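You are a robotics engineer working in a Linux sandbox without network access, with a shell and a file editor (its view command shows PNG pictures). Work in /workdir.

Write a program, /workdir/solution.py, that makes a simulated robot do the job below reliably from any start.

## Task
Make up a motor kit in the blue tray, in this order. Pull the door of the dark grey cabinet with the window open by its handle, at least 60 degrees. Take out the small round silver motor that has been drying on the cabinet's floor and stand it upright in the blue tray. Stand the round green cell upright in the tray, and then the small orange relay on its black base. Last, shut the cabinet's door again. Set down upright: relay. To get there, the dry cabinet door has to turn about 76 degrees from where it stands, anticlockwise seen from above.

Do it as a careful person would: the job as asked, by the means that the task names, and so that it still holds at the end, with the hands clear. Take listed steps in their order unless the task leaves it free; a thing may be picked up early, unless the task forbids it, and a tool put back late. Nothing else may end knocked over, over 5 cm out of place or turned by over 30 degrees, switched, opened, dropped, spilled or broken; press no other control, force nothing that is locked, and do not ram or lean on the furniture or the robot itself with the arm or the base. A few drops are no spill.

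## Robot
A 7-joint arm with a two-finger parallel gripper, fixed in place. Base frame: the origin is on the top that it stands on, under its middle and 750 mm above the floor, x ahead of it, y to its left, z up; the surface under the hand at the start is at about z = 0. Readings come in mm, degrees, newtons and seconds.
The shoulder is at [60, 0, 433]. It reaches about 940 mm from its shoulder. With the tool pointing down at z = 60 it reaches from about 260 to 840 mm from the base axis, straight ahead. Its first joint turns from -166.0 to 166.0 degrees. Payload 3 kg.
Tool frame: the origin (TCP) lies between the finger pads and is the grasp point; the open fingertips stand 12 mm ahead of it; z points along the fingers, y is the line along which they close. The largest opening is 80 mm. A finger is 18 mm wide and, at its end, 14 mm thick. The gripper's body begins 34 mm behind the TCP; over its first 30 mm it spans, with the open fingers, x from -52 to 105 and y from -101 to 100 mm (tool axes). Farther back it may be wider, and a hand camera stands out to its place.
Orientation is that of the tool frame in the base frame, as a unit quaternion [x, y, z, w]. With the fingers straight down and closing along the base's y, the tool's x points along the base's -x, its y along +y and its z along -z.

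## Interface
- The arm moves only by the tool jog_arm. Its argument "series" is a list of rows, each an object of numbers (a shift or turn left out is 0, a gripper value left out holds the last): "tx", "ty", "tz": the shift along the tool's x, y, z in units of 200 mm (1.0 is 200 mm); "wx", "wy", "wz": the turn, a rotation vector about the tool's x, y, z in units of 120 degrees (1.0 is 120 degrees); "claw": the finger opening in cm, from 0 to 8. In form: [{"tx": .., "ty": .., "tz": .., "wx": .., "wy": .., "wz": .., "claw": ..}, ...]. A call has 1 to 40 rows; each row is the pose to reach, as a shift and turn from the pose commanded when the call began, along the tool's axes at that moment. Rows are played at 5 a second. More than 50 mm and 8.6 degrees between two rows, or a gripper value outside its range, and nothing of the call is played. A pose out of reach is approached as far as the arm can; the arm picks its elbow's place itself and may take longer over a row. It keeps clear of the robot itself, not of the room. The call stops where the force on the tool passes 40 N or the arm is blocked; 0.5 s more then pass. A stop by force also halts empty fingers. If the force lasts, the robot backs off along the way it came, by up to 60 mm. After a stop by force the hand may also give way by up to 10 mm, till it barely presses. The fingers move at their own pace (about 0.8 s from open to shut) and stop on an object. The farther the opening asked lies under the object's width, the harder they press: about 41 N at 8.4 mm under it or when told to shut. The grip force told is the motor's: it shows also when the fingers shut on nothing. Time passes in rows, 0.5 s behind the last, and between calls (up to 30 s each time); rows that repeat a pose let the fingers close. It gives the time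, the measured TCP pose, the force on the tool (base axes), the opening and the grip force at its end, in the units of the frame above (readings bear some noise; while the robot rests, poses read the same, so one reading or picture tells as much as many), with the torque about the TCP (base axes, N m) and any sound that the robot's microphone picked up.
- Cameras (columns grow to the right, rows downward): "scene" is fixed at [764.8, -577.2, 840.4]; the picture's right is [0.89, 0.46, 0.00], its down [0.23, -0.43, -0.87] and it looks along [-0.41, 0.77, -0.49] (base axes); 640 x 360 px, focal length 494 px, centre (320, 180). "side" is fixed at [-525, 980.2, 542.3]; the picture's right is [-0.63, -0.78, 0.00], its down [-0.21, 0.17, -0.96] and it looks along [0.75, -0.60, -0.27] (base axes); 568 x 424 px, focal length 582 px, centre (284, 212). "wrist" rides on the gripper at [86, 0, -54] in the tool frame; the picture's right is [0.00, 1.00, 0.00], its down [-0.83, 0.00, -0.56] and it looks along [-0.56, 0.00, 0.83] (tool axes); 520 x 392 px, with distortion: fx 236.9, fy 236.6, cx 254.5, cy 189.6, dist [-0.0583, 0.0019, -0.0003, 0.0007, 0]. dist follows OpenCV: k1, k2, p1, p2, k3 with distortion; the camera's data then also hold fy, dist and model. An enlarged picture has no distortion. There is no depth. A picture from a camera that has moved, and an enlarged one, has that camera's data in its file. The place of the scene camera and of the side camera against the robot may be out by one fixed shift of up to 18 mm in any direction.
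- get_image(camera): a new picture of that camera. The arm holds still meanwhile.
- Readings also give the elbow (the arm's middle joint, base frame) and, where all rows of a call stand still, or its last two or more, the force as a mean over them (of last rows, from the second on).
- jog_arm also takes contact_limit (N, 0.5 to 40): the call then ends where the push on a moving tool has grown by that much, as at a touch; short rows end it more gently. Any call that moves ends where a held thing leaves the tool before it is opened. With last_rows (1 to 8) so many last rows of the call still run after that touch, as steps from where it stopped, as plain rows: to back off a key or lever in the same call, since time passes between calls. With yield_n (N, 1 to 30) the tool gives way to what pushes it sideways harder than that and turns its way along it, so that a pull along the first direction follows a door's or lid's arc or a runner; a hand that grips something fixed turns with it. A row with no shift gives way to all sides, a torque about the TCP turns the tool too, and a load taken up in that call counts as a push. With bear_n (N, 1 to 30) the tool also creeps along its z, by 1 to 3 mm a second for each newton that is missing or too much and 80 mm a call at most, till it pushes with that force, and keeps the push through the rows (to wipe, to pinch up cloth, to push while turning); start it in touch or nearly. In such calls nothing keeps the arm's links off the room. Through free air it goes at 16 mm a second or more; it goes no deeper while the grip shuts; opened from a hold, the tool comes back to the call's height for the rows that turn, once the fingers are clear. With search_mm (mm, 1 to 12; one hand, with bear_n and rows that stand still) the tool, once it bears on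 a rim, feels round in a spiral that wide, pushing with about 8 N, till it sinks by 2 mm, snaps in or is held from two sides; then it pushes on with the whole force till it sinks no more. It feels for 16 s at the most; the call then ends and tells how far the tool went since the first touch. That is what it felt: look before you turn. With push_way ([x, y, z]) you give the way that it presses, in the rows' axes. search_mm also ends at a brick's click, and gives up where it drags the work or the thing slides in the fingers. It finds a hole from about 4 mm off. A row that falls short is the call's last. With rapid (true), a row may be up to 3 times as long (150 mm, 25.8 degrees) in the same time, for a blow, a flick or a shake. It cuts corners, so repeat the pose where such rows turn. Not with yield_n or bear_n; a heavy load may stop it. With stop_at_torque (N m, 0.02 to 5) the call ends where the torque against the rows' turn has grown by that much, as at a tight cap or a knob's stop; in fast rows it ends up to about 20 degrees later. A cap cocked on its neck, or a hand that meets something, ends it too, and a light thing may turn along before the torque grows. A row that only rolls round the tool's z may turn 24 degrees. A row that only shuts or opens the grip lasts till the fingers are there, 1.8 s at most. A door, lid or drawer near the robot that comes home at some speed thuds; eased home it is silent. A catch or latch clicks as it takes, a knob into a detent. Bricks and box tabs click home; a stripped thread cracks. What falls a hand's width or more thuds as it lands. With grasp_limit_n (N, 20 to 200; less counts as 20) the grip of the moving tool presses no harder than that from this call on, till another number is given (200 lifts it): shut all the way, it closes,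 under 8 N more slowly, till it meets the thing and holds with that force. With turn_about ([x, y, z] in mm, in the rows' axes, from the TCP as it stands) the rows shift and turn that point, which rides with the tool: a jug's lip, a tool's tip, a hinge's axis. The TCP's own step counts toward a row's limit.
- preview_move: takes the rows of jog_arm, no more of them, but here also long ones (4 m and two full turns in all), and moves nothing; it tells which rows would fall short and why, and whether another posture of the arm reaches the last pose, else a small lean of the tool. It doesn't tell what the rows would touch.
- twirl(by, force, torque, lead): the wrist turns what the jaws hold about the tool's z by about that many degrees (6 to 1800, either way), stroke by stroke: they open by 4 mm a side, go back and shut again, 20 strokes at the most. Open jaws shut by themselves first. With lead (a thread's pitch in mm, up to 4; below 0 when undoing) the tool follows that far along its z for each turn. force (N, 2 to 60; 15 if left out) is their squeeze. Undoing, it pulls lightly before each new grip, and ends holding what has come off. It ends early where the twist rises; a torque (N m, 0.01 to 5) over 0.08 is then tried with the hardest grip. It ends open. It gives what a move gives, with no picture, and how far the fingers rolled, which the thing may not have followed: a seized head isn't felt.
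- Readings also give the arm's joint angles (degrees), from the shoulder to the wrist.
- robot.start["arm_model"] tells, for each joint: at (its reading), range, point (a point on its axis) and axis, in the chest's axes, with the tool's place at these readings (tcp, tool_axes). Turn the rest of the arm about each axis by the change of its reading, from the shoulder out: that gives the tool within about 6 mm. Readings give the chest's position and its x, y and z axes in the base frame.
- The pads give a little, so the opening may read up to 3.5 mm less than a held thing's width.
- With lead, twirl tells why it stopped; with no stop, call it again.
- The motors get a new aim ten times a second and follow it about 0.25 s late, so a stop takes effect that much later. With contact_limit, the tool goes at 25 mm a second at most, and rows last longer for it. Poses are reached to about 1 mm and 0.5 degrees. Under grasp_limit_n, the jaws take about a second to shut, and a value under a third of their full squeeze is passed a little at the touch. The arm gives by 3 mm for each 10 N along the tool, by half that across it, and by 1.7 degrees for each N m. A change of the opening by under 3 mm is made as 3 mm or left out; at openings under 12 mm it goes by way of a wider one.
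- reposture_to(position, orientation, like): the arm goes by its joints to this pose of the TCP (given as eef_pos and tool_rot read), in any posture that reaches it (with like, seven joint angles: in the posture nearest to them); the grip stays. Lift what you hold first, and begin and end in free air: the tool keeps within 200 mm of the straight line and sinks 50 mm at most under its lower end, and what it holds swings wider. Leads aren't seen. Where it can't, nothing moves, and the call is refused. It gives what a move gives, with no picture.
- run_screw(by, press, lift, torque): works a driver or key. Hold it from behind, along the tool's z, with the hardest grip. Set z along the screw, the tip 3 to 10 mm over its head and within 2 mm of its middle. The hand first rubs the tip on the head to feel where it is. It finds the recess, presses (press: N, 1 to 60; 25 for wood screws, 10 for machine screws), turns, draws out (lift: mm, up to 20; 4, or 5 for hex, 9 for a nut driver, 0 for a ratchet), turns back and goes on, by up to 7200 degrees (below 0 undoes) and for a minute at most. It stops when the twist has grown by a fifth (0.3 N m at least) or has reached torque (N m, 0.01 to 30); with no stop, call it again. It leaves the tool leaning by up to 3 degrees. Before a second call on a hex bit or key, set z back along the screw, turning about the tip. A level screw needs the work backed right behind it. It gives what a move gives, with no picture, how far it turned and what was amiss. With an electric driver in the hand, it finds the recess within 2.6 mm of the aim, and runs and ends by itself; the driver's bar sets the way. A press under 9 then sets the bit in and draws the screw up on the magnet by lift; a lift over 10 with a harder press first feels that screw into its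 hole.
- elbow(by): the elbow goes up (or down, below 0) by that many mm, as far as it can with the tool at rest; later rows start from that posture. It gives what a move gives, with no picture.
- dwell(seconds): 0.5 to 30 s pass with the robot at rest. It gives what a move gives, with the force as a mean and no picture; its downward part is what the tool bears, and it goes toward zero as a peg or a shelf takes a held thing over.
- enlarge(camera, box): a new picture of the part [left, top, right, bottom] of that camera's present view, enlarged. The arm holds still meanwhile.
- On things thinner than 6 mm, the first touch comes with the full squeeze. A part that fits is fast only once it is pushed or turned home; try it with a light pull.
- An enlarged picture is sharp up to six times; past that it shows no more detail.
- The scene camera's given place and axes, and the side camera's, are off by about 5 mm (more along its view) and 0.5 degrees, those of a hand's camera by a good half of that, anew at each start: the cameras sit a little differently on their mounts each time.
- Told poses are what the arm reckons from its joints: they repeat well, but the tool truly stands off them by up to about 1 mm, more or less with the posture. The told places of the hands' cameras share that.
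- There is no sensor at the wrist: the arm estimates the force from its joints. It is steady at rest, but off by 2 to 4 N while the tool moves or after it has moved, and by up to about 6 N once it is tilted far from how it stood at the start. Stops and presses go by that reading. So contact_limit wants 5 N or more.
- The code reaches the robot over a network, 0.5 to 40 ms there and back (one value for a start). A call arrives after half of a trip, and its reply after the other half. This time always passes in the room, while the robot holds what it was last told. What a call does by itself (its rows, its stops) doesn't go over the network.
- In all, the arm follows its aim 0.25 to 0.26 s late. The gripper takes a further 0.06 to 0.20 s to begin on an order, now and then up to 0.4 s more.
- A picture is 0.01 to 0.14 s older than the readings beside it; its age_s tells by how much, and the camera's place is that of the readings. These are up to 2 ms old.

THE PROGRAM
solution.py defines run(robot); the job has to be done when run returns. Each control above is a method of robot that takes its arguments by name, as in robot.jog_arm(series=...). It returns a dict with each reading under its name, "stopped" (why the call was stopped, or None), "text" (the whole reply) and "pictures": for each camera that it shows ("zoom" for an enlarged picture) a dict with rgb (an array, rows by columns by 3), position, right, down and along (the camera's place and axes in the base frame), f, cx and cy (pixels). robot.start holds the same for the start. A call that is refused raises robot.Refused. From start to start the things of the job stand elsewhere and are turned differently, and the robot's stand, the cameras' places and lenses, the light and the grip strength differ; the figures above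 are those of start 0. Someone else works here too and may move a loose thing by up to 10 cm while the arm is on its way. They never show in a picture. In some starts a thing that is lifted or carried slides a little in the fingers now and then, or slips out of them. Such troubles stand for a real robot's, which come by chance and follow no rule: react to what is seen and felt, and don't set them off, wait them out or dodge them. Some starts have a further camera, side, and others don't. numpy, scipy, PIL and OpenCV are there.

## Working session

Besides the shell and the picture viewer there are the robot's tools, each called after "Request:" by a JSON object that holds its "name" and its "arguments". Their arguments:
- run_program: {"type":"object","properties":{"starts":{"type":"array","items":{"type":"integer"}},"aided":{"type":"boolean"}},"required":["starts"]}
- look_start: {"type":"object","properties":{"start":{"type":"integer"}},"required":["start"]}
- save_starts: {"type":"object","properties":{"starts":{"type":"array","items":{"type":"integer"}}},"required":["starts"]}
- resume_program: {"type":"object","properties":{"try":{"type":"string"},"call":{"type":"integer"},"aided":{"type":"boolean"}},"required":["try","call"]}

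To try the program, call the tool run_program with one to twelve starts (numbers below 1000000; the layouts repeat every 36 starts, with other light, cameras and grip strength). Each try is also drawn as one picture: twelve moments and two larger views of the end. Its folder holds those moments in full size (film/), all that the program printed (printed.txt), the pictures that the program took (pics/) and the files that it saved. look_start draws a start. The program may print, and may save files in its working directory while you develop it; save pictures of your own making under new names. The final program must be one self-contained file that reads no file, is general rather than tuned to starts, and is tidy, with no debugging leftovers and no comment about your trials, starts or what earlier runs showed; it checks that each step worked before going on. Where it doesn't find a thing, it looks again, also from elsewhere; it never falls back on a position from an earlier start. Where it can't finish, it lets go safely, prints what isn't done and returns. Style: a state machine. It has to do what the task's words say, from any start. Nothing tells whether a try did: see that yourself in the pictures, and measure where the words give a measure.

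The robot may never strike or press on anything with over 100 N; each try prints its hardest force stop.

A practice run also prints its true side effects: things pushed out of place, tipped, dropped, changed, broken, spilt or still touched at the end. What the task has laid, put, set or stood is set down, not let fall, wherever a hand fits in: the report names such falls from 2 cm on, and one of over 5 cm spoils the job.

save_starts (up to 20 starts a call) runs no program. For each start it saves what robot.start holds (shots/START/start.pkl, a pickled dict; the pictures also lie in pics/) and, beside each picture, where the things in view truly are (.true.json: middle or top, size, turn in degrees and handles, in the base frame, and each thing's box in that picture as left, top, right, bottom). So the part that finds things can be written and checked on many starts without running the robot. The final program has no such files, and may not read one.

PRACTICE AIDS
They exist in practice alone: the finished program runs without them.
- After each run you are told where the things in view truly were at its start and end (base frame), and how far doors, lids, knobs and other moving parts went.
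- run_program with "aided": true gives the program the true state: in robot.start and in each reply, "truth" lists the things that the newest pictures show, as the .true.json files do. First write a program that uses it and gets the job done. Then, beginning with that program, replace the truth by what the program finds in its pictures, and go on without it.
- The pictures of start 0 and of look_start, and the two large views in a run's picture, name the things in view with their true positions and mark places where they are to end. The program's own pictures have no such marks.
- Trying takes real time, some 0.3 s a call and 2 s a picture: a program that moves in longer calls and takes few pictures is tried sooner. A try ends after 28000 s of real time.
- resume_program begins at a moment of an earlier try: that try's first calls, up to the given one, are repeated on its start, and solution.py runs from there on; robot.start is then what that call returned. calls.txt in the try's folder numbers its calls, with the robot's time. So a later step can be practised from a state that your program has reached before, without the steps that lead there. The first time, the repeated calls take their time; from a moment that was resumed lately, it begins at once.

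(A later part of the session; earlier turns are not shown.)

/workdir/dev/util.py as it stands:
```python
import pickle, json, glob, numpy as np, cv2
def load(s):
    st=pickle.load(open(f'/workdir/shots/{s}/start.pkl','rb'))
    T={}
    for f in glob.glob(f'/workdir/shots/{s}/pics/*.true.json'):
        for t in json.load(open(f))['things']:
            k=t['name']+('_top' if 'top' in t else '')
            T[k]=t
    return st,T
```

```bash
cd /workdir; cat > dev/sheet.py <<'E'
import sys; sys.path.insert(0,'dev')
from util import *
ss=[int(a) for a in sys.argv[2:]]
rows=[]
for s in ss:
    st,T=load(s)
    ims=[]
    for c in ['scene','wrist','side']:
        if c in st['pictures']:
            im=st['pictures'][c]['rgb'][:,:,::-1]
            im=cv2.resize(im,(int(im.shape[1]*392/im.shape[0]),392))
        else: im=np.zeros((392,520,3),np.uint8)
        ims.append(im)
    r=np.hstack(ims)
    o=np.zeros((392,1900,3),np.uint8); o[:,:min(1900,r.shape[1])]=r[:,:1900]
    cv2.putText(o,str(s),(5,25),0,0.9,(0,255,255),2)
    rows.append(o)
cv2.imwrite(sys.argv[1],np.vstack(rows))
E
python3 dev/sheet.py dev/a.png 0 1 4 12; python3 dev/sheet.py dev/b.png 11 14 20 27
python3 -c "
import sys; sys.path.insert(0,'dev')
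from util import *
for s in range(36):
    st,T=load(s)
    print(s,[(c,p['rgb'].shape[:2],p['position'].round().tolist(),p['f']) for c,p in st['pictures'].items() if c!='wrist'], st['pictures']['wrist']['f'],st['pictures']['wrist']['rgb'].shape)
"
```

```text
0 [('scene', (360, 640), [765.0, -577.0, 840.0], 494.5), ('side', (424, 568), [-525.0, 980.0, 542.0], 582.5)] 236.9 (392, 520, 3)
1 [('scene', (360, 640), [-294.0, 330.0, 732.0], 445.2), ('side', (424, 568), [-160.0, 891.0, 423.0], 439.9)] 236.9 (392, 520, 3)
2 [('scene', (360, 640), [646.0, -196.0, 627.0], 418.7), ('side', (424, 568), [-521.0, 1123.0, 415.0], 582.5)] 236.9 (392, 520, 3)
3 [('scene', (360, 640), [-333.0, 288.0, 686.0], 434.9), ('side', (424, 568), [-1177.0, 397.0, 555.0], 582.5)] 236.9 (392, 520, 3)
4 [('scene', (360, 640), [272.0, 452.0, 912.0], 494.5), ('side', (424, 568), [-126.0, 605.0, 408.0], 477.6)] 236.9 (392, 520, 3)
5 [('scene', (360, 640), [532.0, -501.0, 840.0], 448.8), ('side', (424, 568), [-314.0, -824.0, 614.0], 582.5)] 236.9 (392, 520, 3)
6 [('scene', (360, 640), [-182.0, 366.0, 813.0], 405.9), ('side', (424, 568), [335.0, -440.0, 423.0], 554.5)] 236.9 (392, 520, 3)
7 [('scene', (360, 640), [3.0, 863.0, 665.0], 428.2), ('side', (424, 568), [-384.0, 423.0, 549.0], 492.9)] 236.9 (392, 520, 3)
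8 [('scene', (360, 640), [-75.0, 517.0, 1089.0], 494.5), ('side', (424, 568), [-241.0, 807.0, 506.0], 582.5)] 236.9 (392, 520, 3)
9 [('scene', (360, 640), [944.0, 90.0, 757.0], 494.5), ('side', (424, 568), [438.0, -473.0, 434.0], 502.5)] 236.9 (392, 520, 3)
10 [('scene', (360, 640), [920.0, -64.0, 635.0], 488.7), ('side', (424, 568), [-74.0, 945.0, 418.0], 431.1)] 236.9 (392, 520, 3)
11 [('scene', (360, 640), [624.0, 925.0, 958.0], 494.5), ('side', (424, 568), [-133.0, -671.0, 417.0], 582.5)] 236.9 (392, 520, 3)
12 [('scene', (360, 640), [705.0, 21.0, 929.0], 494.5), ('side', (424, 568), [393.0, 868.0, 492.0], 582.5)] 236.9 (392, 520, 3)
13 [('scene', (360, 640), [1019.0, -1.0, 1186.0], 494.5), ('side', (424, 568), [-321.0, -463.0, 402.0], 472.5)] 236.9 (392, 520, 3)
14 [('scene', (360, 640), [181.0, 522.0, 759.0], 439.2), ('side', (424, 568), [596.0, -1479.0, 774.0], 582.5)] 236.9 (392, 520, 3)
15 [('scene', (360, 640), [-432.0, -269.0, 718.0], 393.7), ('side', (424, 568), [1249.0, 431.0, 513.0], 582.5)] 236.9 (392, 520, 3)
16 [('scene', (360, 640), [553.0, 223.0, 855.0], 494.5), ('side', (424, 568), [-600.0, -384.0, 439.0], 582.5)] 236.9 (392, 520, 3)
17 [('scene', (360, 640), [703.0, -137.0, 960.0], 494.5), ('side', (424, 568), [414.0, 455.0, 527.0], 503.3)] 236.9 (392, 520, 3)
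18 [('scene', (360, 640), [-92.0, 455.0, 878.0], 489.7), ('side', (424, 568), [386.0, -419.0, 504.0], 501.7)] 236.9 (392, 520, 3)
19 [('scene', (360, 640), [-68.0, -722.0, 938.0], 494.5), ('side', (424, 568), [340.0, 506.0, 564.0], 554.5)] 236.9 (392, 520, 3)
20 [('scene', (360, 640), [776.0, -223.0, 874.0], 384.6), ('side', (424, 568), [1033.0, 397.0, 614.0], 582.5)] 236.9 (392, 520, 3)
21 [('scene', (360, 640), [-84.0, 430.0, 712.0], 426.7), ('side', (424, 568), [-193.0, -688.0, 422.0], 582.5)] 236.9 (392, 520, 3)
22 [('scene', (360, 640), [579.0, -614.0, 827.0], 494.5), ('side', (424, 568), [8.0, 622.0, 546.0], 500.2)] 236.9 (392, 520, 3)
23 [('scene', (360, 640), [292.0, -416.0, 672.0], 371.5), ('side', (424, 568), [-450.0, 368.0, 555.0], 510.8)] 236.9 (392, 520, 3)
24 [('scene', (360, 640), [521.0, -1312.0, 1091.0], 494.5), ('side', (424, 568), [241.0, 731.0, 506.0], 500.8)] 236.9 (392, 520, 3)
25 [('scene', (360, 640), [191.0, -720.0, 710.0], 494.5), ('side', (424, 568), [-95.0, 623.0, 406.0], 519.4)] 236.9 (392, 520, 3)
26 [('scene', (360, 640), [170.0, 849.0, 836.0], 458.2), ('side', (424, 568), [404.0, -449.0, 529.0], 532.3)] 236.9 (392, 520, 3)
27 [('scene', (360, 640), [579.0, 588.0, 688.0], 412.0), ('side', (424, 568), [-88.0, 527.0, 522.0], 478.8)] 236.9 (392, 520, 3)
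28 [('scene', (360, 640), [311.0, -272.0, 712.0], 342.9), ('side', (424, 568), [-414.0, 433.0, 489.0], 577.8)] 236.9 (392, 520, 3)
29 [('scene', (360, 640), [1116.0, -159.0, 984.0], 494.5), ('side', (424, 568), [576.0, -452.0, 455.0], 529.2)] 236.9 (392, 520, 3)
30 [('scene', (360, 640), [-232.0, 1208.0, 1350.0], 494.5), ('side', (424, 568), [4.0, 1007.0, 393.0], 441.5)] 236.9 (392, 520, 3)
31 [('scene', (360, 640), [13.0, -862.0, 802.0], 494.5), ('side', (424, 568), [745.0, 286.0, 425.0], 492.3)] 236.9 (392, 520, 3)
32 [('scene', (360, 640), [994.0, 28.0, 551.0], 415.6), ('side', (424, 568), [-488.0, 393.0, 548.0], 539.7)] 236.9 (392, 520, 3)
33 [('scene', (360, 640), [-96.0, -439.0, 766.0], 467.2), ('side', (424, 568), [-117.0, 686.0, 506.0], 538.4)] 236.9 (392, 520, 3)
34 [('scene', (360, 640), [244.0, 735.0, 943.0], 353.1), ('side', (424, 568), [383.0, -598.0, 417.0], 582.5)] 236.9 (392, 520, 3)
35 [('scene', (360, 640), [312.0, -507.0, 852.0], 456.9), ('side', (424, 568), [-89.0, -613.0, 374.0], 552.7)] 236.9 (392, 520, 3)
```

View /workdir/dev/a.png

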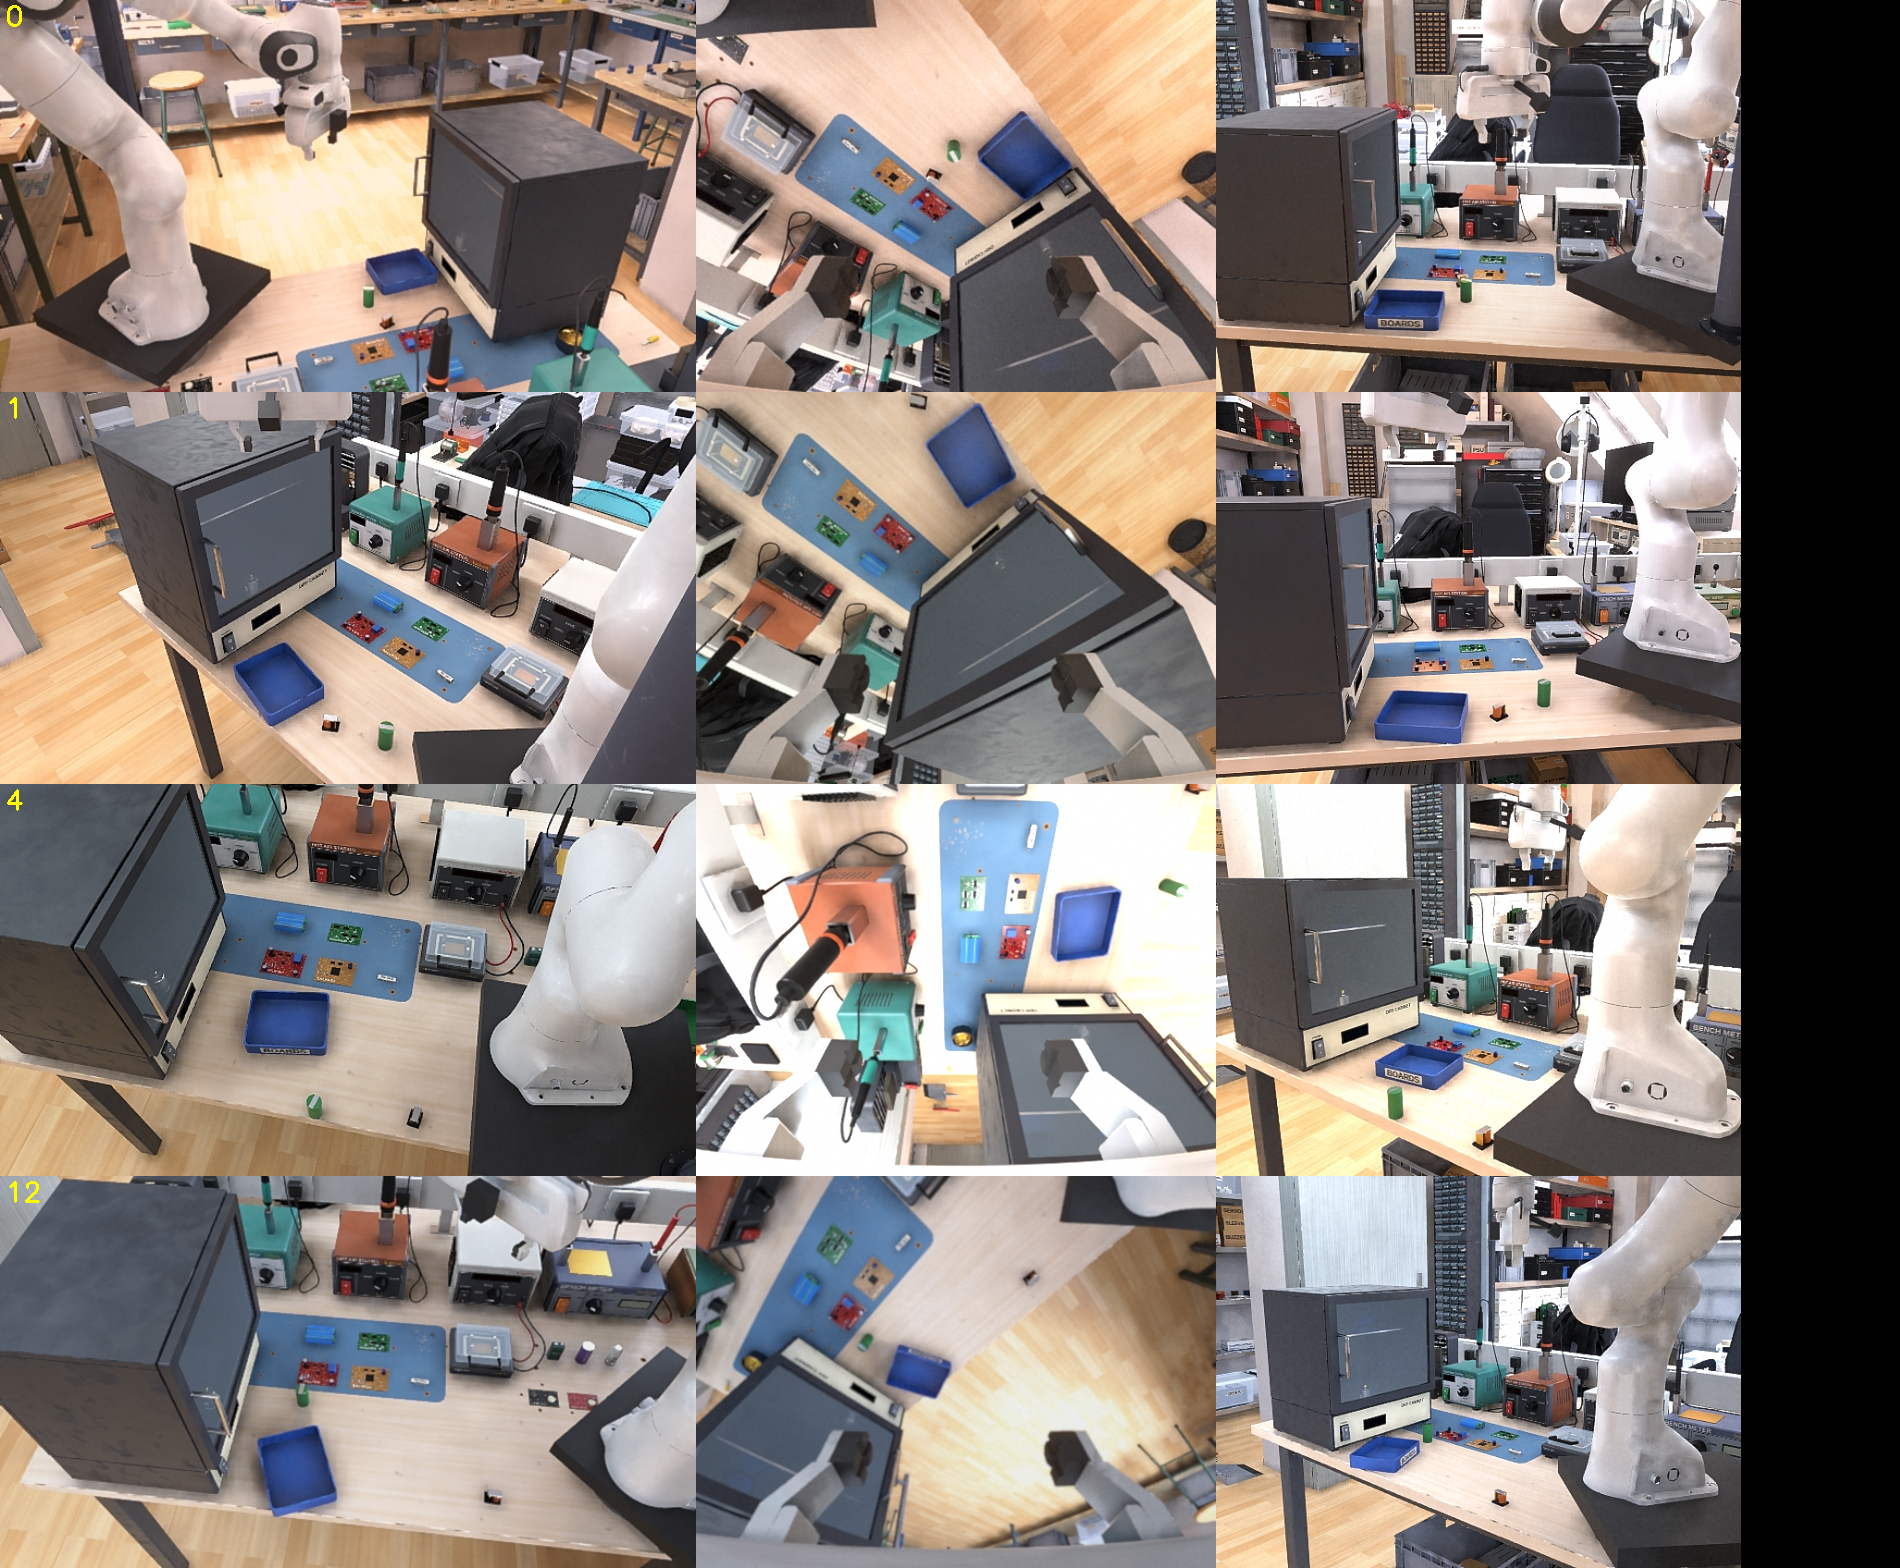

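View /workdir/dev/b.png

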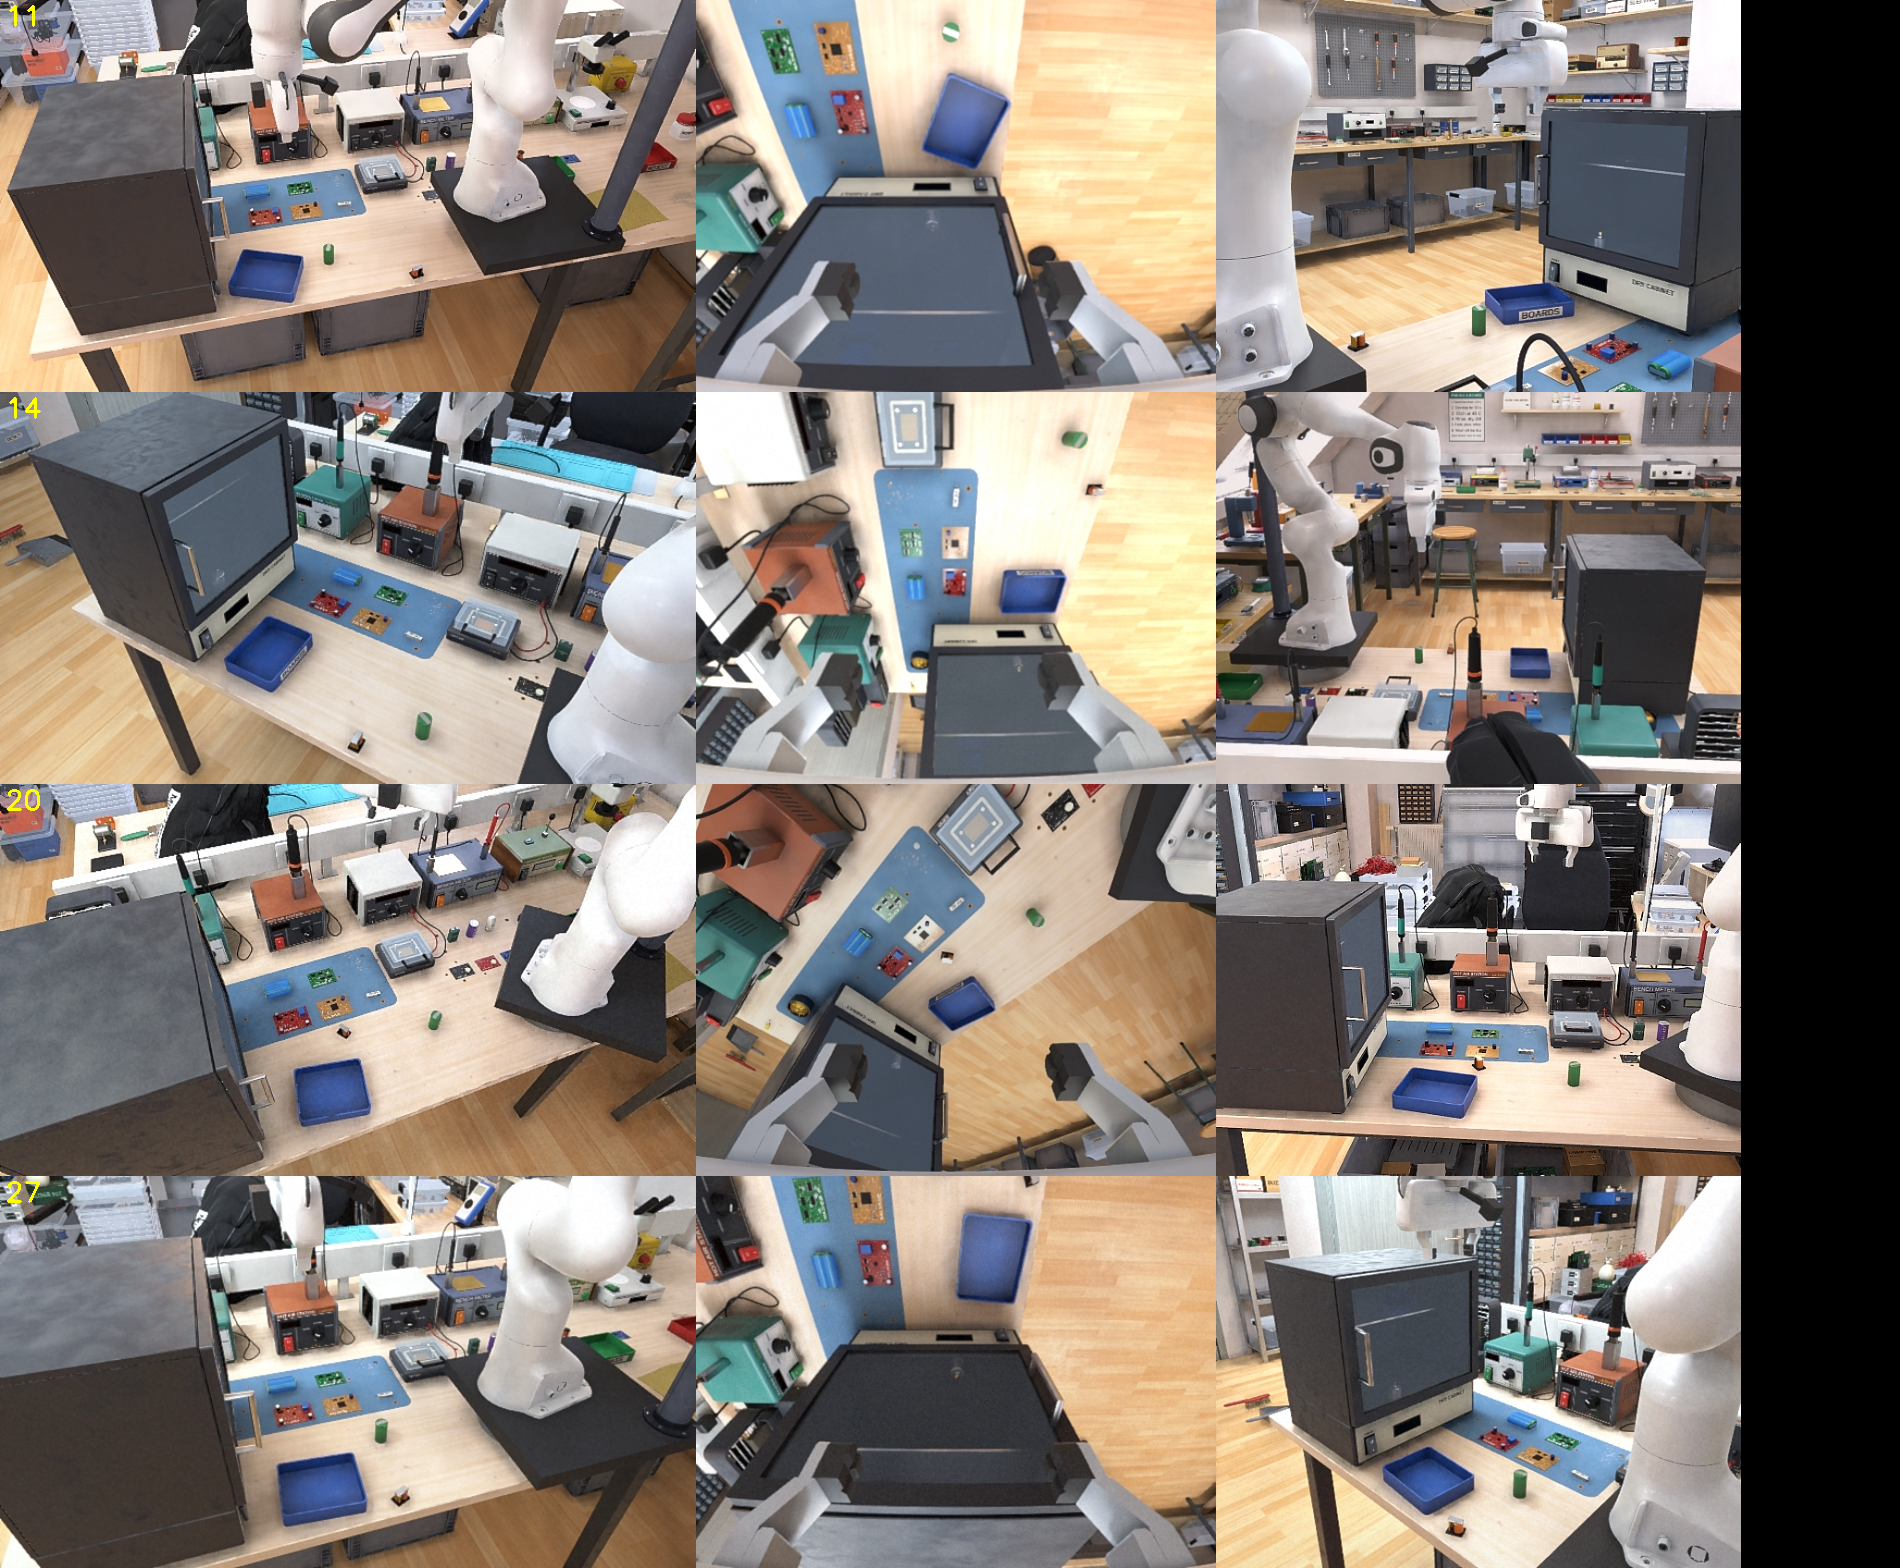

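```bash
cd /workdir; python3 -c "
import sys; sys.path.insert(0,'dev')
from util import *
np.set_printoptions(suppress=True,linewidth=200,precision=0)
# all things in cabinet frame: origin motor xy, u = into the cabinet, v = left
allT={}
for s in range(36):
    st,T=load(s)
    m=T['damp motor']; a=np.radians(m['yaw']+180); u=np.array([np.cos(a),np.sin(a)]); v=np.array([-u[1],u[0]])
    o=np.array(m['centre'][:2])
    f=lambda p: np.array([(np.array(p[:2])-o)@u,(np.array(p[:2])-o)@v,p[2]])
    print(s,'yaw',round(np.degrees(a))%360,'base',f([0,0,0]),'cell',f(T['cell with a tab']['centre']),'relay',f(T['open relay']['centre']), 'tray',f(T['blue board tray']['centre']) if 'blue board tray' in T else None, (T['blue board tray']['yaw']-np.degrees(a)).round()%180 if 'blue board tray' in T else None)
    for k,t in T.items():
        if 'centre' in t: allT[k]=(f(t['centre']),t.get('size'),f(t['pivot']) if 'pivot' in t else None,[f(h) for h in t.get('handles',[])])
for k,v in allT.items(): print(k,v)
"
```

```text
0 yaw 45 base [-710.   -0.    0.] cell [-240.  -18.   25.] relay [-222.  -95.   13.] tray [-124.   65.   15.] 3.0
1 yaw 45 base [-710.   -0.    0.] cell [-395.   39.   25.] relay [-300.   76.   13.] tray None None
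2 yaw 45 base [-710.   -0.    0.] cell [-350.   19.   25.] relay [-120.  -78.   13.] tray None None
3 yaw 45 base [-760.   -1.    0.] cell [-230.  -93.   25.] relay [-324.   93.   13.] tray [-388.  -26.   15.] 84.0
4 yaw 0 base [-710.    0.    0.] cell [-307.  136.   25.] relay [-478.  115.   13.] tray None None
5 yaw 0 base [-710.   -0.    0.] cell [ -87. -101.   25.] relay [-434.  100.   13.] tray None None
6 yaw 45 base [-710.   -0.    0.] cell [-411.  120.   25.] relay [-126.  -79.   13.] tray None None
7 yaw 45 base [-710.   -0.    0.] cell [-339.   97.   25.] relay [-324.   18.   13.] tray None None
8 yaw 0 base [-710.    0.    0.] cell [-444.  119.   25.] relay [-90. 137.  13.] tray None None
9 yaw 45 base [-810.   -0.    0.] cell [-477. -132.   25.] relay [-450.  -13.   13.] tray None None
10 yaw 45 base [-710.   -0.    0.] cell [-352.  -86.   25.] relay [-349.   17.   13.] tray None None
11 yaw 0 base [-760.    0.    0.] cell [-301.   34.   25.] relay [-495.  122.   13.] tray [-150.   58.   15.] 158.0
12 yaw 315 base [-810.   -0.    0.] cell [-150.  -85.   25.] relay [-526.   83.   13.] tray None None
13 yaw 315 base [-810.   -0.    0.] cell [-500.   22.   25.] relay [-330.  126.   13.] tray None None
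14 yaw 0 base [-810.    0.    0.] cell [-495.   48.   25.] relay [-404.  125.   13.] tray None None
15 yaw 315 base [-710.   -0.    0.] cell [-451. -129.   25.] relay [-501.  -63.   13.] tray None None
16 yaw 315 base [-810.   -0.    0.] cell [-383. -276.   25.] relay [-491.   27.   13.] tray None None
17 yaw 315 base [-810.   -0.    0.] cell [-344. -249.   25.] relay [-535.   25.   13.] tray None None
18 yaw 45 base [-710.   -0.    0.] cell [-89.  40.  25.] relay [-295. -100.   13.] tray None None
19 yaw 315 base [-810.   -0.    0.] cell [-393.    8.   25.] relay [-530.  -25.   13.] tray None None
20 yaw 315 base [-810.   -0.    0.] cell [-489.  -25.   25.] relay [-277.  -82.   13.] tray None None
21 yaw 0 base [-710.    0.    0.] cell [-357.   85.   25.] relay [-421.   56.   13.] tray None None
22 yaw 0 base [-810.   -0.    0.] cell [-503.   78.   25.] relay [-432.  -68.   13.] tray None None
23 yaw 45 base [-710.   -0.    0.] cell [-372. -221.   25.] relay [-403.   74.   13.] tray None None
24 yaw 0 base [-710.   -0.    0.] cell [-501. -135.   25.] relay [-399.  -31.   13.] tray [-243.   67.   15.] 115.0
25 yaw 0 base [-810.   -0.    0.] cell [-528.   20.   25.] relay [-524.   69.   13.] tray None None
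26 yaw 45 base [-810.   -0.    0.] cell [-458.  -44.   25.] relay [-426.   78.   13.] tray None None
27 yaw 0 base [-660.    0.    0.] cell [-329.  -33.   25.] relay [-312.  120.   13.] tray [-176.   63.   15.] 175.0
28 yaw 45 base [-760.   -1.    0.] cell [-500.  -83.   25.] relay [-307.  -68.   13.] tray None None
29 yaw 45 base [-810.   -0.    0.] cell [-238.   84.   25.] relay [-508.  -63.   13.] tray None None
30 yaw 45 base [-810.   -0.    0.] cell [-436.   13.   25.] relay [-308.  -28.   13.] tray None None
31 yaw 315 base [-710.   -0.    0.] cell [-508. -148.   25.] relay [-116.  100.   13.] tray None None
32 yaw 45 base [-810.   -0.    0.] cell [-375.   61.   25.] relay [-467.   69.   13.] tray None None
33 yaw 0 base [-760.   -0.    0.] cell [-264.  -95.   25.] relay [-515.   93.   13.] tray None None
34 yaw 45 base [-810.   -0.    0.] cell [-437. -153.   25.] relay [-465.   58.   13.] tray None None
35 yaw 0 base [-710.   -0.    0.] cell [-354.  -15.   25.] relay [-423.   84.   13.] tray None None
dry cabinet door (array([-39., -42., 250.]), None, array([ -40., -223.,  250.]), [array([-80., 110., 250.])])
damp motor (array([  0.,   0., 125.]), [27.0, 27.0, 49.0], None, [])
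cell with a tab (array([-354.,  -15.,   25.]), [26.0, 26.0, 50.0], None, [])
open relay (array([-423.,   84.,   13.]), [30.0, 22.0, 26.0], None, [])
blue board tray (array([-176.,   63.,   15.]), [150.0, 120.0, 30.0], None, [])
power resistor (array([-386., -160.,    5.]), [36.0, 10.0, 10.0], None, [])
salvage board (array([-280., -160.,    7.]), [80.0, 60.0, 14.0], None, [])
dry cabinet power switch (array([-37.,  95.,  45.]), None, array([-34.,  95.,  45.]), [array([-42.,  95.,  34.])])
hot air wand (array([-286., -450.,  225.]), [31.0, 31.0, 190.0], None, [array([-286., -450.,  270.])])
test jig clamp lid (array([-511., -233.,   55.]), None, array([-510., -286.,   38.]), [array([-511., -170.,   62.])])
amplifier board (array([-170., -160.,    7.]), [85.0, 60.0, 14.0], None, [])
washed board (array([-280., -260.,    1.]), [70.0, 50.0, 2.0], None, [])
test jig (array([-511., -240.,   20.]), [130.0, 110.0, 40.0], None, [])
hot air station heat knob (array([-284., -378.,   60.]), None, array([-284., -390.,   60.]), [array([-283., -376.,   60.])])
hot air wand lead (array([-346., -467.,  119.]), None, None, [])
soldering iron (array([ -28., -452.,  223.]), [21.0, 21.0, 185.0], None, [array([ -28., -453.,  255.])])
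hot air station (array([-255., -470.,  100.]), [168.0, 166.0, 200.0], None, [])
hot air station power switch (array([-203., -383.,   40.]), None, array([-203., -386.,   40.]), [array([-203., -378.,   29.])])
power supply power switch (array([-474., -383.,   40.]), None, array([-474., -386.,   40.]), [array([-473., -378.,   29.])])
soldering iron lead (array([ -84., -467.,  118.]), None, None, [])
power supply voltage knob (array([-541., -378.,   52.]), None, array([-540., -390.,   52.]), [array([-540., -376.,   52.])])
wire spool (array([ 140., -125.,  307.]), [68.0, 68.0, 46.0], None, [])
circuit board (array([140.,  25., 285.]), [60.0, 40.0, 2.0], None, [])
dry cabinet (array([110., -45., 200.]), [360.0, 280.0, 400.0], None, [])
black meter probe (array([-679., -450.,  170.]), [17.0, 17.0, 140.0], None, [array([-678., -450.,  200.])])
hot air station plug (array([-315., -632.,  125.]), [36.0, 40.0, 43.0], None, [])
power supply (array([-535., -470.,   65.]), [194.0, 160.0, 130.0], None, [])
```

```bash
cd /workdir; cat > dev/lib0.py <<'E'
import numpy as np, cv2, pickle, time
from scipy.spatial.transform import Rotation as Rot, Slerp
np.set_printoptions(suppress=True,linewidth=200,precision=1)
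def ori(yaw,tilt,roll=0):
    y,t=np.radians(yaw),np.radians(tilt)
    z=np.array([np.sin(t)*np.cos(y),np.sin(t)*np.sin(y),-np.cos(t)]); yy=np.array([-np.sin(y),np.cos(y),0])
    return np.column_stack([np.cross(yy,z),yy,z])@Rot.from_euler('z',roll,degrees=True).as_matrix()
class A:
    def __init__(s,robot):
        s.r=robot; s.take(robot.start); s.claw=8.0; s.log=[]
    def take(s,r):
        s.last=r
        if 'eef_pos' in r:
            s.p=np.array(r['eef_pos']); s.R=Rot.from_quat(r['tool_rot']).as_matrix(); s.q=np.array(r['joint angles'])
        return r
    def rows(s,poses,claw=None):
        out=[]
        for p,R in poses:
            d=s.R.T@(np.array(p)-s.p)/200; w=Rot.from_matrix(s.R.T@R).as_rotvec(degrees=True)/120
            row=dict(tx=d[0],ty=d[1],tz=d[2],wx=w[0],wy=w[1],wz=w[2])
            if claw is not None: row['claw']=claw
            out.append({k:float(v) for k,v in row.items()})
        return out
    def line(s,p,R,step=40,ang=8):
        p=np.array(p,float)
        w=Rot.from_matrix(s.R.T@R).as_rotvec()
        n=int(max(1,np.ceil(np.linalg.norm(p-s.p)/step),np.ceil(np.degrees(np.linalg.norm(w))/ang)))
        return [(s.p+(p-s.p)*i/n,s.R@Rot.from_rotvec(w*i/n).as_matrix()) for i in range(1,n+1)]
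    def go(s,p,R=None,step=40,ang=8,claw=None,**k):
        if R is None: R=s.R
        r=s.take(s.r.jog_arm(series=s.rows(s.line(p,R,step,ang),claw),**k))
        print('go',np.array(p),'->',s.p,'q',s.q,'F',r['contact_force'],r['stopped'],'t',r['time'])
        return r
    def grip(s,w,n=1,**k):
        r=s.take(s.r.jog_arm(series=[dict(claw=w/10)]*n,**k)); print('grip',r['opening'],r['grasp_force'],r['contact_force'],r['time']); return r
    def zoom(s,cam,P,half):
        c=s.r.start['pictures'][cam]; d=np.array(P)-c['position']; z=d@c['along']
        x=c['cx']+c['f']*(d@c['right'])/z; y=c['cy']+c['f']*(d@c['down'])/z; h=half*c['f']/z
        H,W=c['rgb'].shape[:2]
        return s.r.enlarge(camera=cam,box=[int(max(0,x-h)),int(max(0,y-h)),int(min(W,x+h)),int(min(H,y+h))])
E
cat dev/lib0.py > solution.py; cat >> solution.py <<'E'
def run(robot):
    a=A(robot)
    print(robot.start.keys())
    r=a.go([200,330,250],ori(45,0)); print(r['text']); print(r.keys(), list(r['pictures']))
    t=time.time(); r=a.zoom('side',a.p+[0,0,90],200); print(r['text'],time.time()-t); print({k:(v.shape if k=='rgb' else v) for k,v in r['pictures']['zoom'].items()})
    a.zoom('scene',a.p+[0,0,90],200)
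    r=robot.get_image(camera='wrist'); print(r['text'],r.keys())
    a.go([200,330,250],ori(-40,0)); a.zoom('side',a.p+[0,0,60],140)
    a.go([200,330,250],ori(50,0)); a.zoom('side',a.p+[0,0,60],140)
    a.go([300,455,280],ori(45,50)); robot.get_image(camera='wrist')
    r=robot.enlarge(camera='wrist',box=[130,40,390,236]); print({k:(v.shape if k=='rgb' else v) for k,v in r['pictures']['zoom'].items()})
    a.zoom('side',[368,523,250],100)
    a.go([330,280,150],ori(45,0)); robot.get_image(camera='wrist')
    robot.enlarge(camera='wrist',box=[130,40,390,236])
    a.zoom('side',[380,300,20],60)
    a.zoom('scene',[380,300,20],80)
    r=robot.preview_move(series=a.rows([([900,900,100],ori(45,0)),([100,100,30],ori(45,0)),([300,300,300],ori(45,30,180))])); print(r)
E
```

```text
(no output)
```

Request:
{"name": "run_program", "arguments": {"starts": [0], "aided": true}}

```text
start 0: the program ran to its end; ended at 14 s after 18 calls; force stops 0; side effects: none; picture: runs/003_start0/film.png
truly, at the start (base frame, mm): dry cabinet door middle [504.0, 445.0, 250.0], turned to 0.0 degrees (shut 0.0, open 92.0); damp motor middle [502.0, 502.0, 125.0], turned -135.0 degrees; blue board tray top [368.0, 460.0, 3.0], turned -132.0 degrees; cell with a tab middle [345.0, 320.0, 25.0], turned -153.0 degrees; open relay middle [412.0, 278.0, 13.0], turned 63.0 degrees; blue board tray middle [368.0, 460.0, 15.0], turned -132.0 degrees; power resistor middle [342.0, 117.0, 5.0], turned -139.0 degrees; salvage board middle [417.0, 191.0, 7.0], turned -135.0 degrees; dry cabinet power switch middle [409.0, 543.0, 45.0], turned to -7.0 degrees (shut -7.0, open 7.0)
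truly, at the end (base frame, mm): dry cabinet door middle [504.0, 445.0, 250.0], turned to 0.0 degrees (shut 0.0, open 92.0); damp motor middle [502.0, 502.0, 125.0], turned -135.0 degrees; blue board tray top [368.0, 460.0, 3.0], turned -132.0 degrees; cell with a tab middle [345.0, 320.0, 25.0], turned -153.0 degrees; open relay middle [412.0, 278.0, 13.0], turned 63.0 degrees; salvage board middle [417.0, 191.0, 7.0], turned -135.0 degrees; power resistor middle [342.0, 117.0, 5.0], turned -139.0 degrees; amplifier board middle [495.0, 269.0, 7.0], turned -135.0 degrees; blue board tray middle [368.0, 460.0, 15.0], turned -132.0 degrees; washed board middle [488.0, 120.0, 1.0], turned -135.0 degrees; sleeved cell pack middle [573.0, 205.0, 10.0], turned -135.0 degrees; dry cabinet power switch middle [409.0, 543.0, 45.0], turned to -7.0 degrees (shut -7.0, open 7.0); test jig clamp lid middle [306.0, -23.0, 55.0], turned to -0.0 degrees (shut 0.0, open 100.0); test jig middle [311.0, -28.0, 20.0], turned -135.0 degrees; hot air station heat knob middle [569.0, 34.0, 60.0], turned to 0.0 degrees (shut 0.0, open 120.0); hot air station power switch middle [629.0, 88.0, 40.0], turned to -7.0 degrees (shut -7.0, open 7.0)
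truly, parts that move: dry cabinet door turns from 0 (shut) to 92 (open) degrees: 0 at the start, 0 to 0 on the way, 0 at the end; dry cabinet power switch turns from -7 (shut) to 7 (open) degrees: -7 at the start, -7 to -7 on the way, -7 at the end; test jig clamp lid turns from 0 (shut) to 100 (open) degrees: -0 at the start, -0 to -0 on the way, -0 at the end; hot air station heat knob turns from 0 (shut) to 120 (open) degrees: 0 at the start, 0 to 0 on the way, 0 at the end; hot air station power switch turns from -7 (shut) to 7 (open) degrees: -7 at the start, -7 to -7 on the way, -7 at the end
ves': 'turns', 'axis': [0.0, 0.0, 1.0], 'pivot': [631.0, 316.0, 250.0], 'now': 0.0, 'shut_open': [0.0, 92.0]}, {'name': 'damp motor', 'centre': [502.0, 502.0, 125.0], 'size': [27.0, 27.0, 49.0], 'yaw': -135.0, 'tilt': 0, 'foot_top_z': [100.0, 149.0]}, {'name': 'blue board tray', 'top': [368.0, 460.0, 3.0], 'size': [142.0, 112.0], 'yaw': -132.0}, {'name': 'cell with a tab', 'centre': [345.0, 320.0, 25.0], 'size': [26.0, 26.0, 50.0], 'yaw': -153.0, 'tilt': 0, 'foot_top_z': [0.0, 50.0]}, {'name': 'open relay', 'centre': [412.0, 278.0, 13.0], 'size': [30.0, 22.0, 26.0], 'yaw': 63.0, 'tilt': 0, 'foot_top_z': [0.0, 26.0]}, {'name': 'salvage board', 'centre': [417.0, 191.0, 7.0], 'size': [80.0, 60.0, 14.0], 'yaw': -135.0, 'tilt': 0, 'foot_top_z': [0.0, 14.0]}, {'name': 'power resistor', 'centre': [342.0, 117.0, 5.0], 'size': [36.0, 10.0, 10.0], 'yaw': -139.0, 'tilt': 0, 'foot_top_z': [0.0, 10.0]}, {'name': 'amplifier board', 'centre': [495.0, 269.0, 7.0], 'size': [85.0, 60.0, 14.0], 'yaw': -135.0, 'tilt': 0, 'foot_top_z': [0.0, 14.0]}, {'name': 'blue board tray', 'centre': [368.0, 460.0, 15.0], 'size': [150.0, 120.0, 30.0], 'yaw': -132.0, 'tilt': 0, 'foot_top_z': [0.0, 30.0]}, {'name':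 'washed board', 'centre': [488.0, 120.0, 1.0], 'size': [70.0, 50.0, 2.0], 'yaw': -135.0, 'tilt': 0, 'foot_top_z': [0.0, 2.0]}, {'name': 'sleeved cell pack', 'centre': [573.0, 205.0, 10.0], 'size': [66.0, 38.0, 19.0], 'yaw': -135.0, 'tilt': 0, 'foot_top_z': [0.0, 19.0]}, {'name': 'dry cabinet power switch', 'centre': [409.0, 543.0, 45.0], 'handles': [[405.0, 540.0, 34.0]], 'moves': 'turns', 'axis': [0.71, -0.71, 0.0], 'pivot': [411.0, 545.0, 45.0], 'now': -7.0, 'shut_open': [-7.0, 7.0]}, {'name': 'test jig clamp lid', 'centre': [306.0, -23.0, 55.0], 'handles': [[261.0, 22.0, 62.0]], 'moves': 'turns', 'axis': [0.71, 0.71, 0.0], 'pivot': [344.0, -61.0, 38.0], 'now': -0.0, 'shut_open': [0.0, 100.0]}, {'name': 'test jig', 'centre': [311.0, -28.0, 20.0], 'size': [130.0, 110.0, 40.0], 'yaw': -135.0, 'tilt': 0, 'foot_top_z': [0.0, 40.0]}, {'name': 'hot air station heat knob', 'centre': [569.0, 34.0, 60.0], 'handles': [[568.0, 36.0, 60.0]], 'moves': 'turns', 'axis': [0.71, -0.71, 0.0], 'pivot': [578.0, 26.0, 60.0], 'now': 0.0, 'shut_open': [0.0, 120.0]}, {'name': 'hot air station power switch', 'centre': [629.0, 88.0, 40.0], 'handles': [[626.0, 91.0, 29.0]], 'moves': 'turns', 'axis': [-0.71, -0.71, 0.0], 'pivot': [631.0, 86.0, 40.0], 'now': -7.0, 'shut_open': [-7.0, 7.0]}], 'pictures': {}}
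```

```bash
cd /workdir; ls -R runs/003_start0 | head -70; cat runs/003_start0/calls.txt; cut -c1-700 runs/003_start0/printed.txt
```

```text
runs/003_start0:
calls.txt
film
film.png
pics
printed.txt
solution.py

runs/003_start0/film:
00_0s.png
01_0s.png
02_7s.png
03_7s.png
04_7s.png
05_7s.png
06_14s.png
07_14s.png
08_14s.png
09_14s.png
10_14s.png
11_14s.png

runs/003_start0/pics:
000_scene.json
000_scene.png
000_side.json
000_side.png
000_wrist.json
000_wrist.png
002_zoom.json
002_zoom.png
003_zoom.json
003_zoom.png
004_wrist.json
004_wrist.png
006_zoom.json
006_zoom.png
009_zoom.json
009_zoom.png
011_wrist.json
011_wrist.png
012_zoom.json
012_zoom.png
013_zoom.json
013_zoom.png
016_wrist.json
016_wrist.png
017_zoom.json
017_zoom.png
018_zoom.json
018_zoom.png
019_zoom.json
019_zoom.png
1 1.8 s jog_arm
2 1.8 s enlarge
3 1.8 s enlarge
4 1.8 s get_image
5 4.5 s jog_arm
6 4.5 s enlarge
7 7.4 s jog_arm
8 7.4 s enlarge
9 11.7 s jog_arm
10 11.7 s get_image
11 11.7 s enlarge
12 11.7 s enlarge
13 13.8 s jog_arm
14 13.8 s get_image
15 13.8 s enlarge
16 13.8 s enlarge
17 13.8 s enlarge
18 13.8 s preview_move
dict_keys(['stopped', 'text', 'time', 'eef_pos', 'tool_rot', 'contact_force', 'ft_torque', 'opening', 'grasp_force', 'joint angles', 'elbow', 'chest position', 'chest axes', 'truth', 'pictures', 'arm_model'])
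go [200 330 250] -> [199.9 330.  249.8] q [ 68.2 -11.2  -1.2 163.6  -0.8  27.8  22.7] F [0.5, 0.6, 0.6] None t 1.8
time: 1.8
eef_pos: [199.9, 330.0, 249.8]
tool_rot: [-0.383, 0.924, -0.002, 0.0]
contact_force: [0.5, 0.6, 0.6]
ft_torque: [-0.2, -0.06, 0.02]
opening: 80.0
grasp_force: 0.2
joint angles: [68.2, -11.2, -1.2, 163.6, -0.8, 27.8, 22.7]
elbow: [69.1, 17.8, 758.8]
joints allow a turn about the tool's z of: [100.0, -270.0]
chest position: [-0.1, -0.1, 433.1]
chest axes: [[1.0, 0.0, 0.0], [0.0, 1.0, 0.0], [0.0, 0.0, 1.0]]
dict_keys(['stopped', 'text', 'time', 'eef_pos', 'tool_rot', 'contact_force', 'ft_torque', 'opening', 'grasp_force', 'joint angles', 'elbow', "joints allow a turn about the tool's z of", 'chest position', 'chest axes', 'truth', 'pictures']) []
1.80 times; it has an f, cx and cy of its own 2.1961281299591064
{'position': array([-525. ,  980.2,  542.3]), 'right': array([-0.6, -0.8,  0. ]), 'down': array([-0.2,  0.2, -1. ]), 'along': array([ 0.8, -0.6, -0.3]), 'f': 1050.9, 'cx': 229.0, 'cy': 283.3, 'age_s': 0.101, 'rgb': (424, 568, 3)}
taken dict_keys(['stopped', 'text', 'taken', 'truth', 'pictures'])
go [200 330 250] -> [200.1 330.  250.2] q [ 58.7 -11.4   9.2 163.6   4.   27.7 104.5] F [-0.3, 0.1, -0.4] None t 4.5
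go [200 330 250] -> [200.  330.1 250. ] q [ 68.4 -11.3  -1.5 163.8  -0.3  27.3  16.7] F [-0.6, -0.1, -0.3] None t 7.4
go [300 455 280] -> [300.8 454.9 280.5] q [ 152.8  -51.3  -94.2  148.3 -132.3   53.8  107. ] F [0.9, -0.7, 0.6] None t 11.7
{'position': array([232.5, 386.5, 249.4]), 'right': array([-0.7,  0.7, -0. ]), 'down': array([0.1, 0.1, 1. ]), 'along': array([ 0.7,  0.7, -0.1]), 'f': 453.4, 'cx': 248.9, 'cy': 300.1, 'age_s': 0.035, 'rgb': (392, 520, 3)}
go [330 280 150] -> [330.  279.4 149.5] q [ 139.2  -55.1 -109.   148.9  -85.    51.2   55. ] F [-0.2, 0.6, -0.3] None t 13.8
{'stopped': None, 'text': 'would fall short: row 1, 2, 3 (row 1: joint 1, 2 at its end (1 is at the shoulder); short by 603.0 mm and 0.0 degrees; another posture of the arm reaches the last pose)', 'would fall short': 'row 1, 2, 3 (row 1: joint 1, 2 at its end (1 is at the shoulder); short by 603.0 mm and 0.0 degrees; another posture of the arm reaches the last pose)', 'truth': [{'name': 'dry cabinet door', 'centre': [504.0, 445.0, 250.0], 'handles': [[368.0, 523.0, 250.0]], 'moves': 'turns', 'axis': [0.0, 0.0, 1.0], 'pivot': [631.0, 316.0, 250.0], 'now': 0.0, 'shut_open': [0.0, 92.0]}, {'name': 'damp motor', 'centre': [502.0, 502.0, 125.0], 'size': [27.0, 27.0, 49.0], 'yaw': -135.0, 'tilt':
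```

```bash
cd /workdir; cat > dev/mont.py <<'E'
import sys,cv2,numpy as np
# mont.py out cols width files...
out,cols,w=sys.argv[1],int(sys.argv[2]),int(sys.argv[3]); fs=sys.argv[4:]
ims=[]
for f in fs:
    im=cv2.imread(f); h=int(w*0.755); sc=min(w/im.shape[1],h/im.shape[0])
    im=cv2.resize(im,None,fx=sc,fy=sc,interpolation=cv2.INTER_CUBIC if sc>1 else cv2.INTER_AREA); o=np.zeros((h,w,3),np.uint8); o[:im.shape[0],:im.shape[1]]=im[:h,:w]
    cv2.putText(o,'/'.join(f.split('/')[-3:]).replace('pics/','').replace('.png',''),(3,14),0,0.45,(0,255,255),1); ims.append(o)
while len(ims)%cols: ims.append(np.zeros_like(ims[0]))
cv2.imwrite(out,np.vstack([np.hstack(ims[i:i+cols]) for i in range(0,len(ims),cols)]))
E
P=runs/003_start0/pics; python3 dev/mont.py dev/a.png 3 600 $P/002_zoom.png $P/003_zoom.png $P/006_zoom.png $P/009_zoom.png $P/011_wrist.png $P/012_zoom.png $P/013_zoom.png $P/016_wrist.png $P/017_zoom.png $P/018_zoom.png $P/019_zoom.png $P/004_wrist.png
```

```text
(no output)
```

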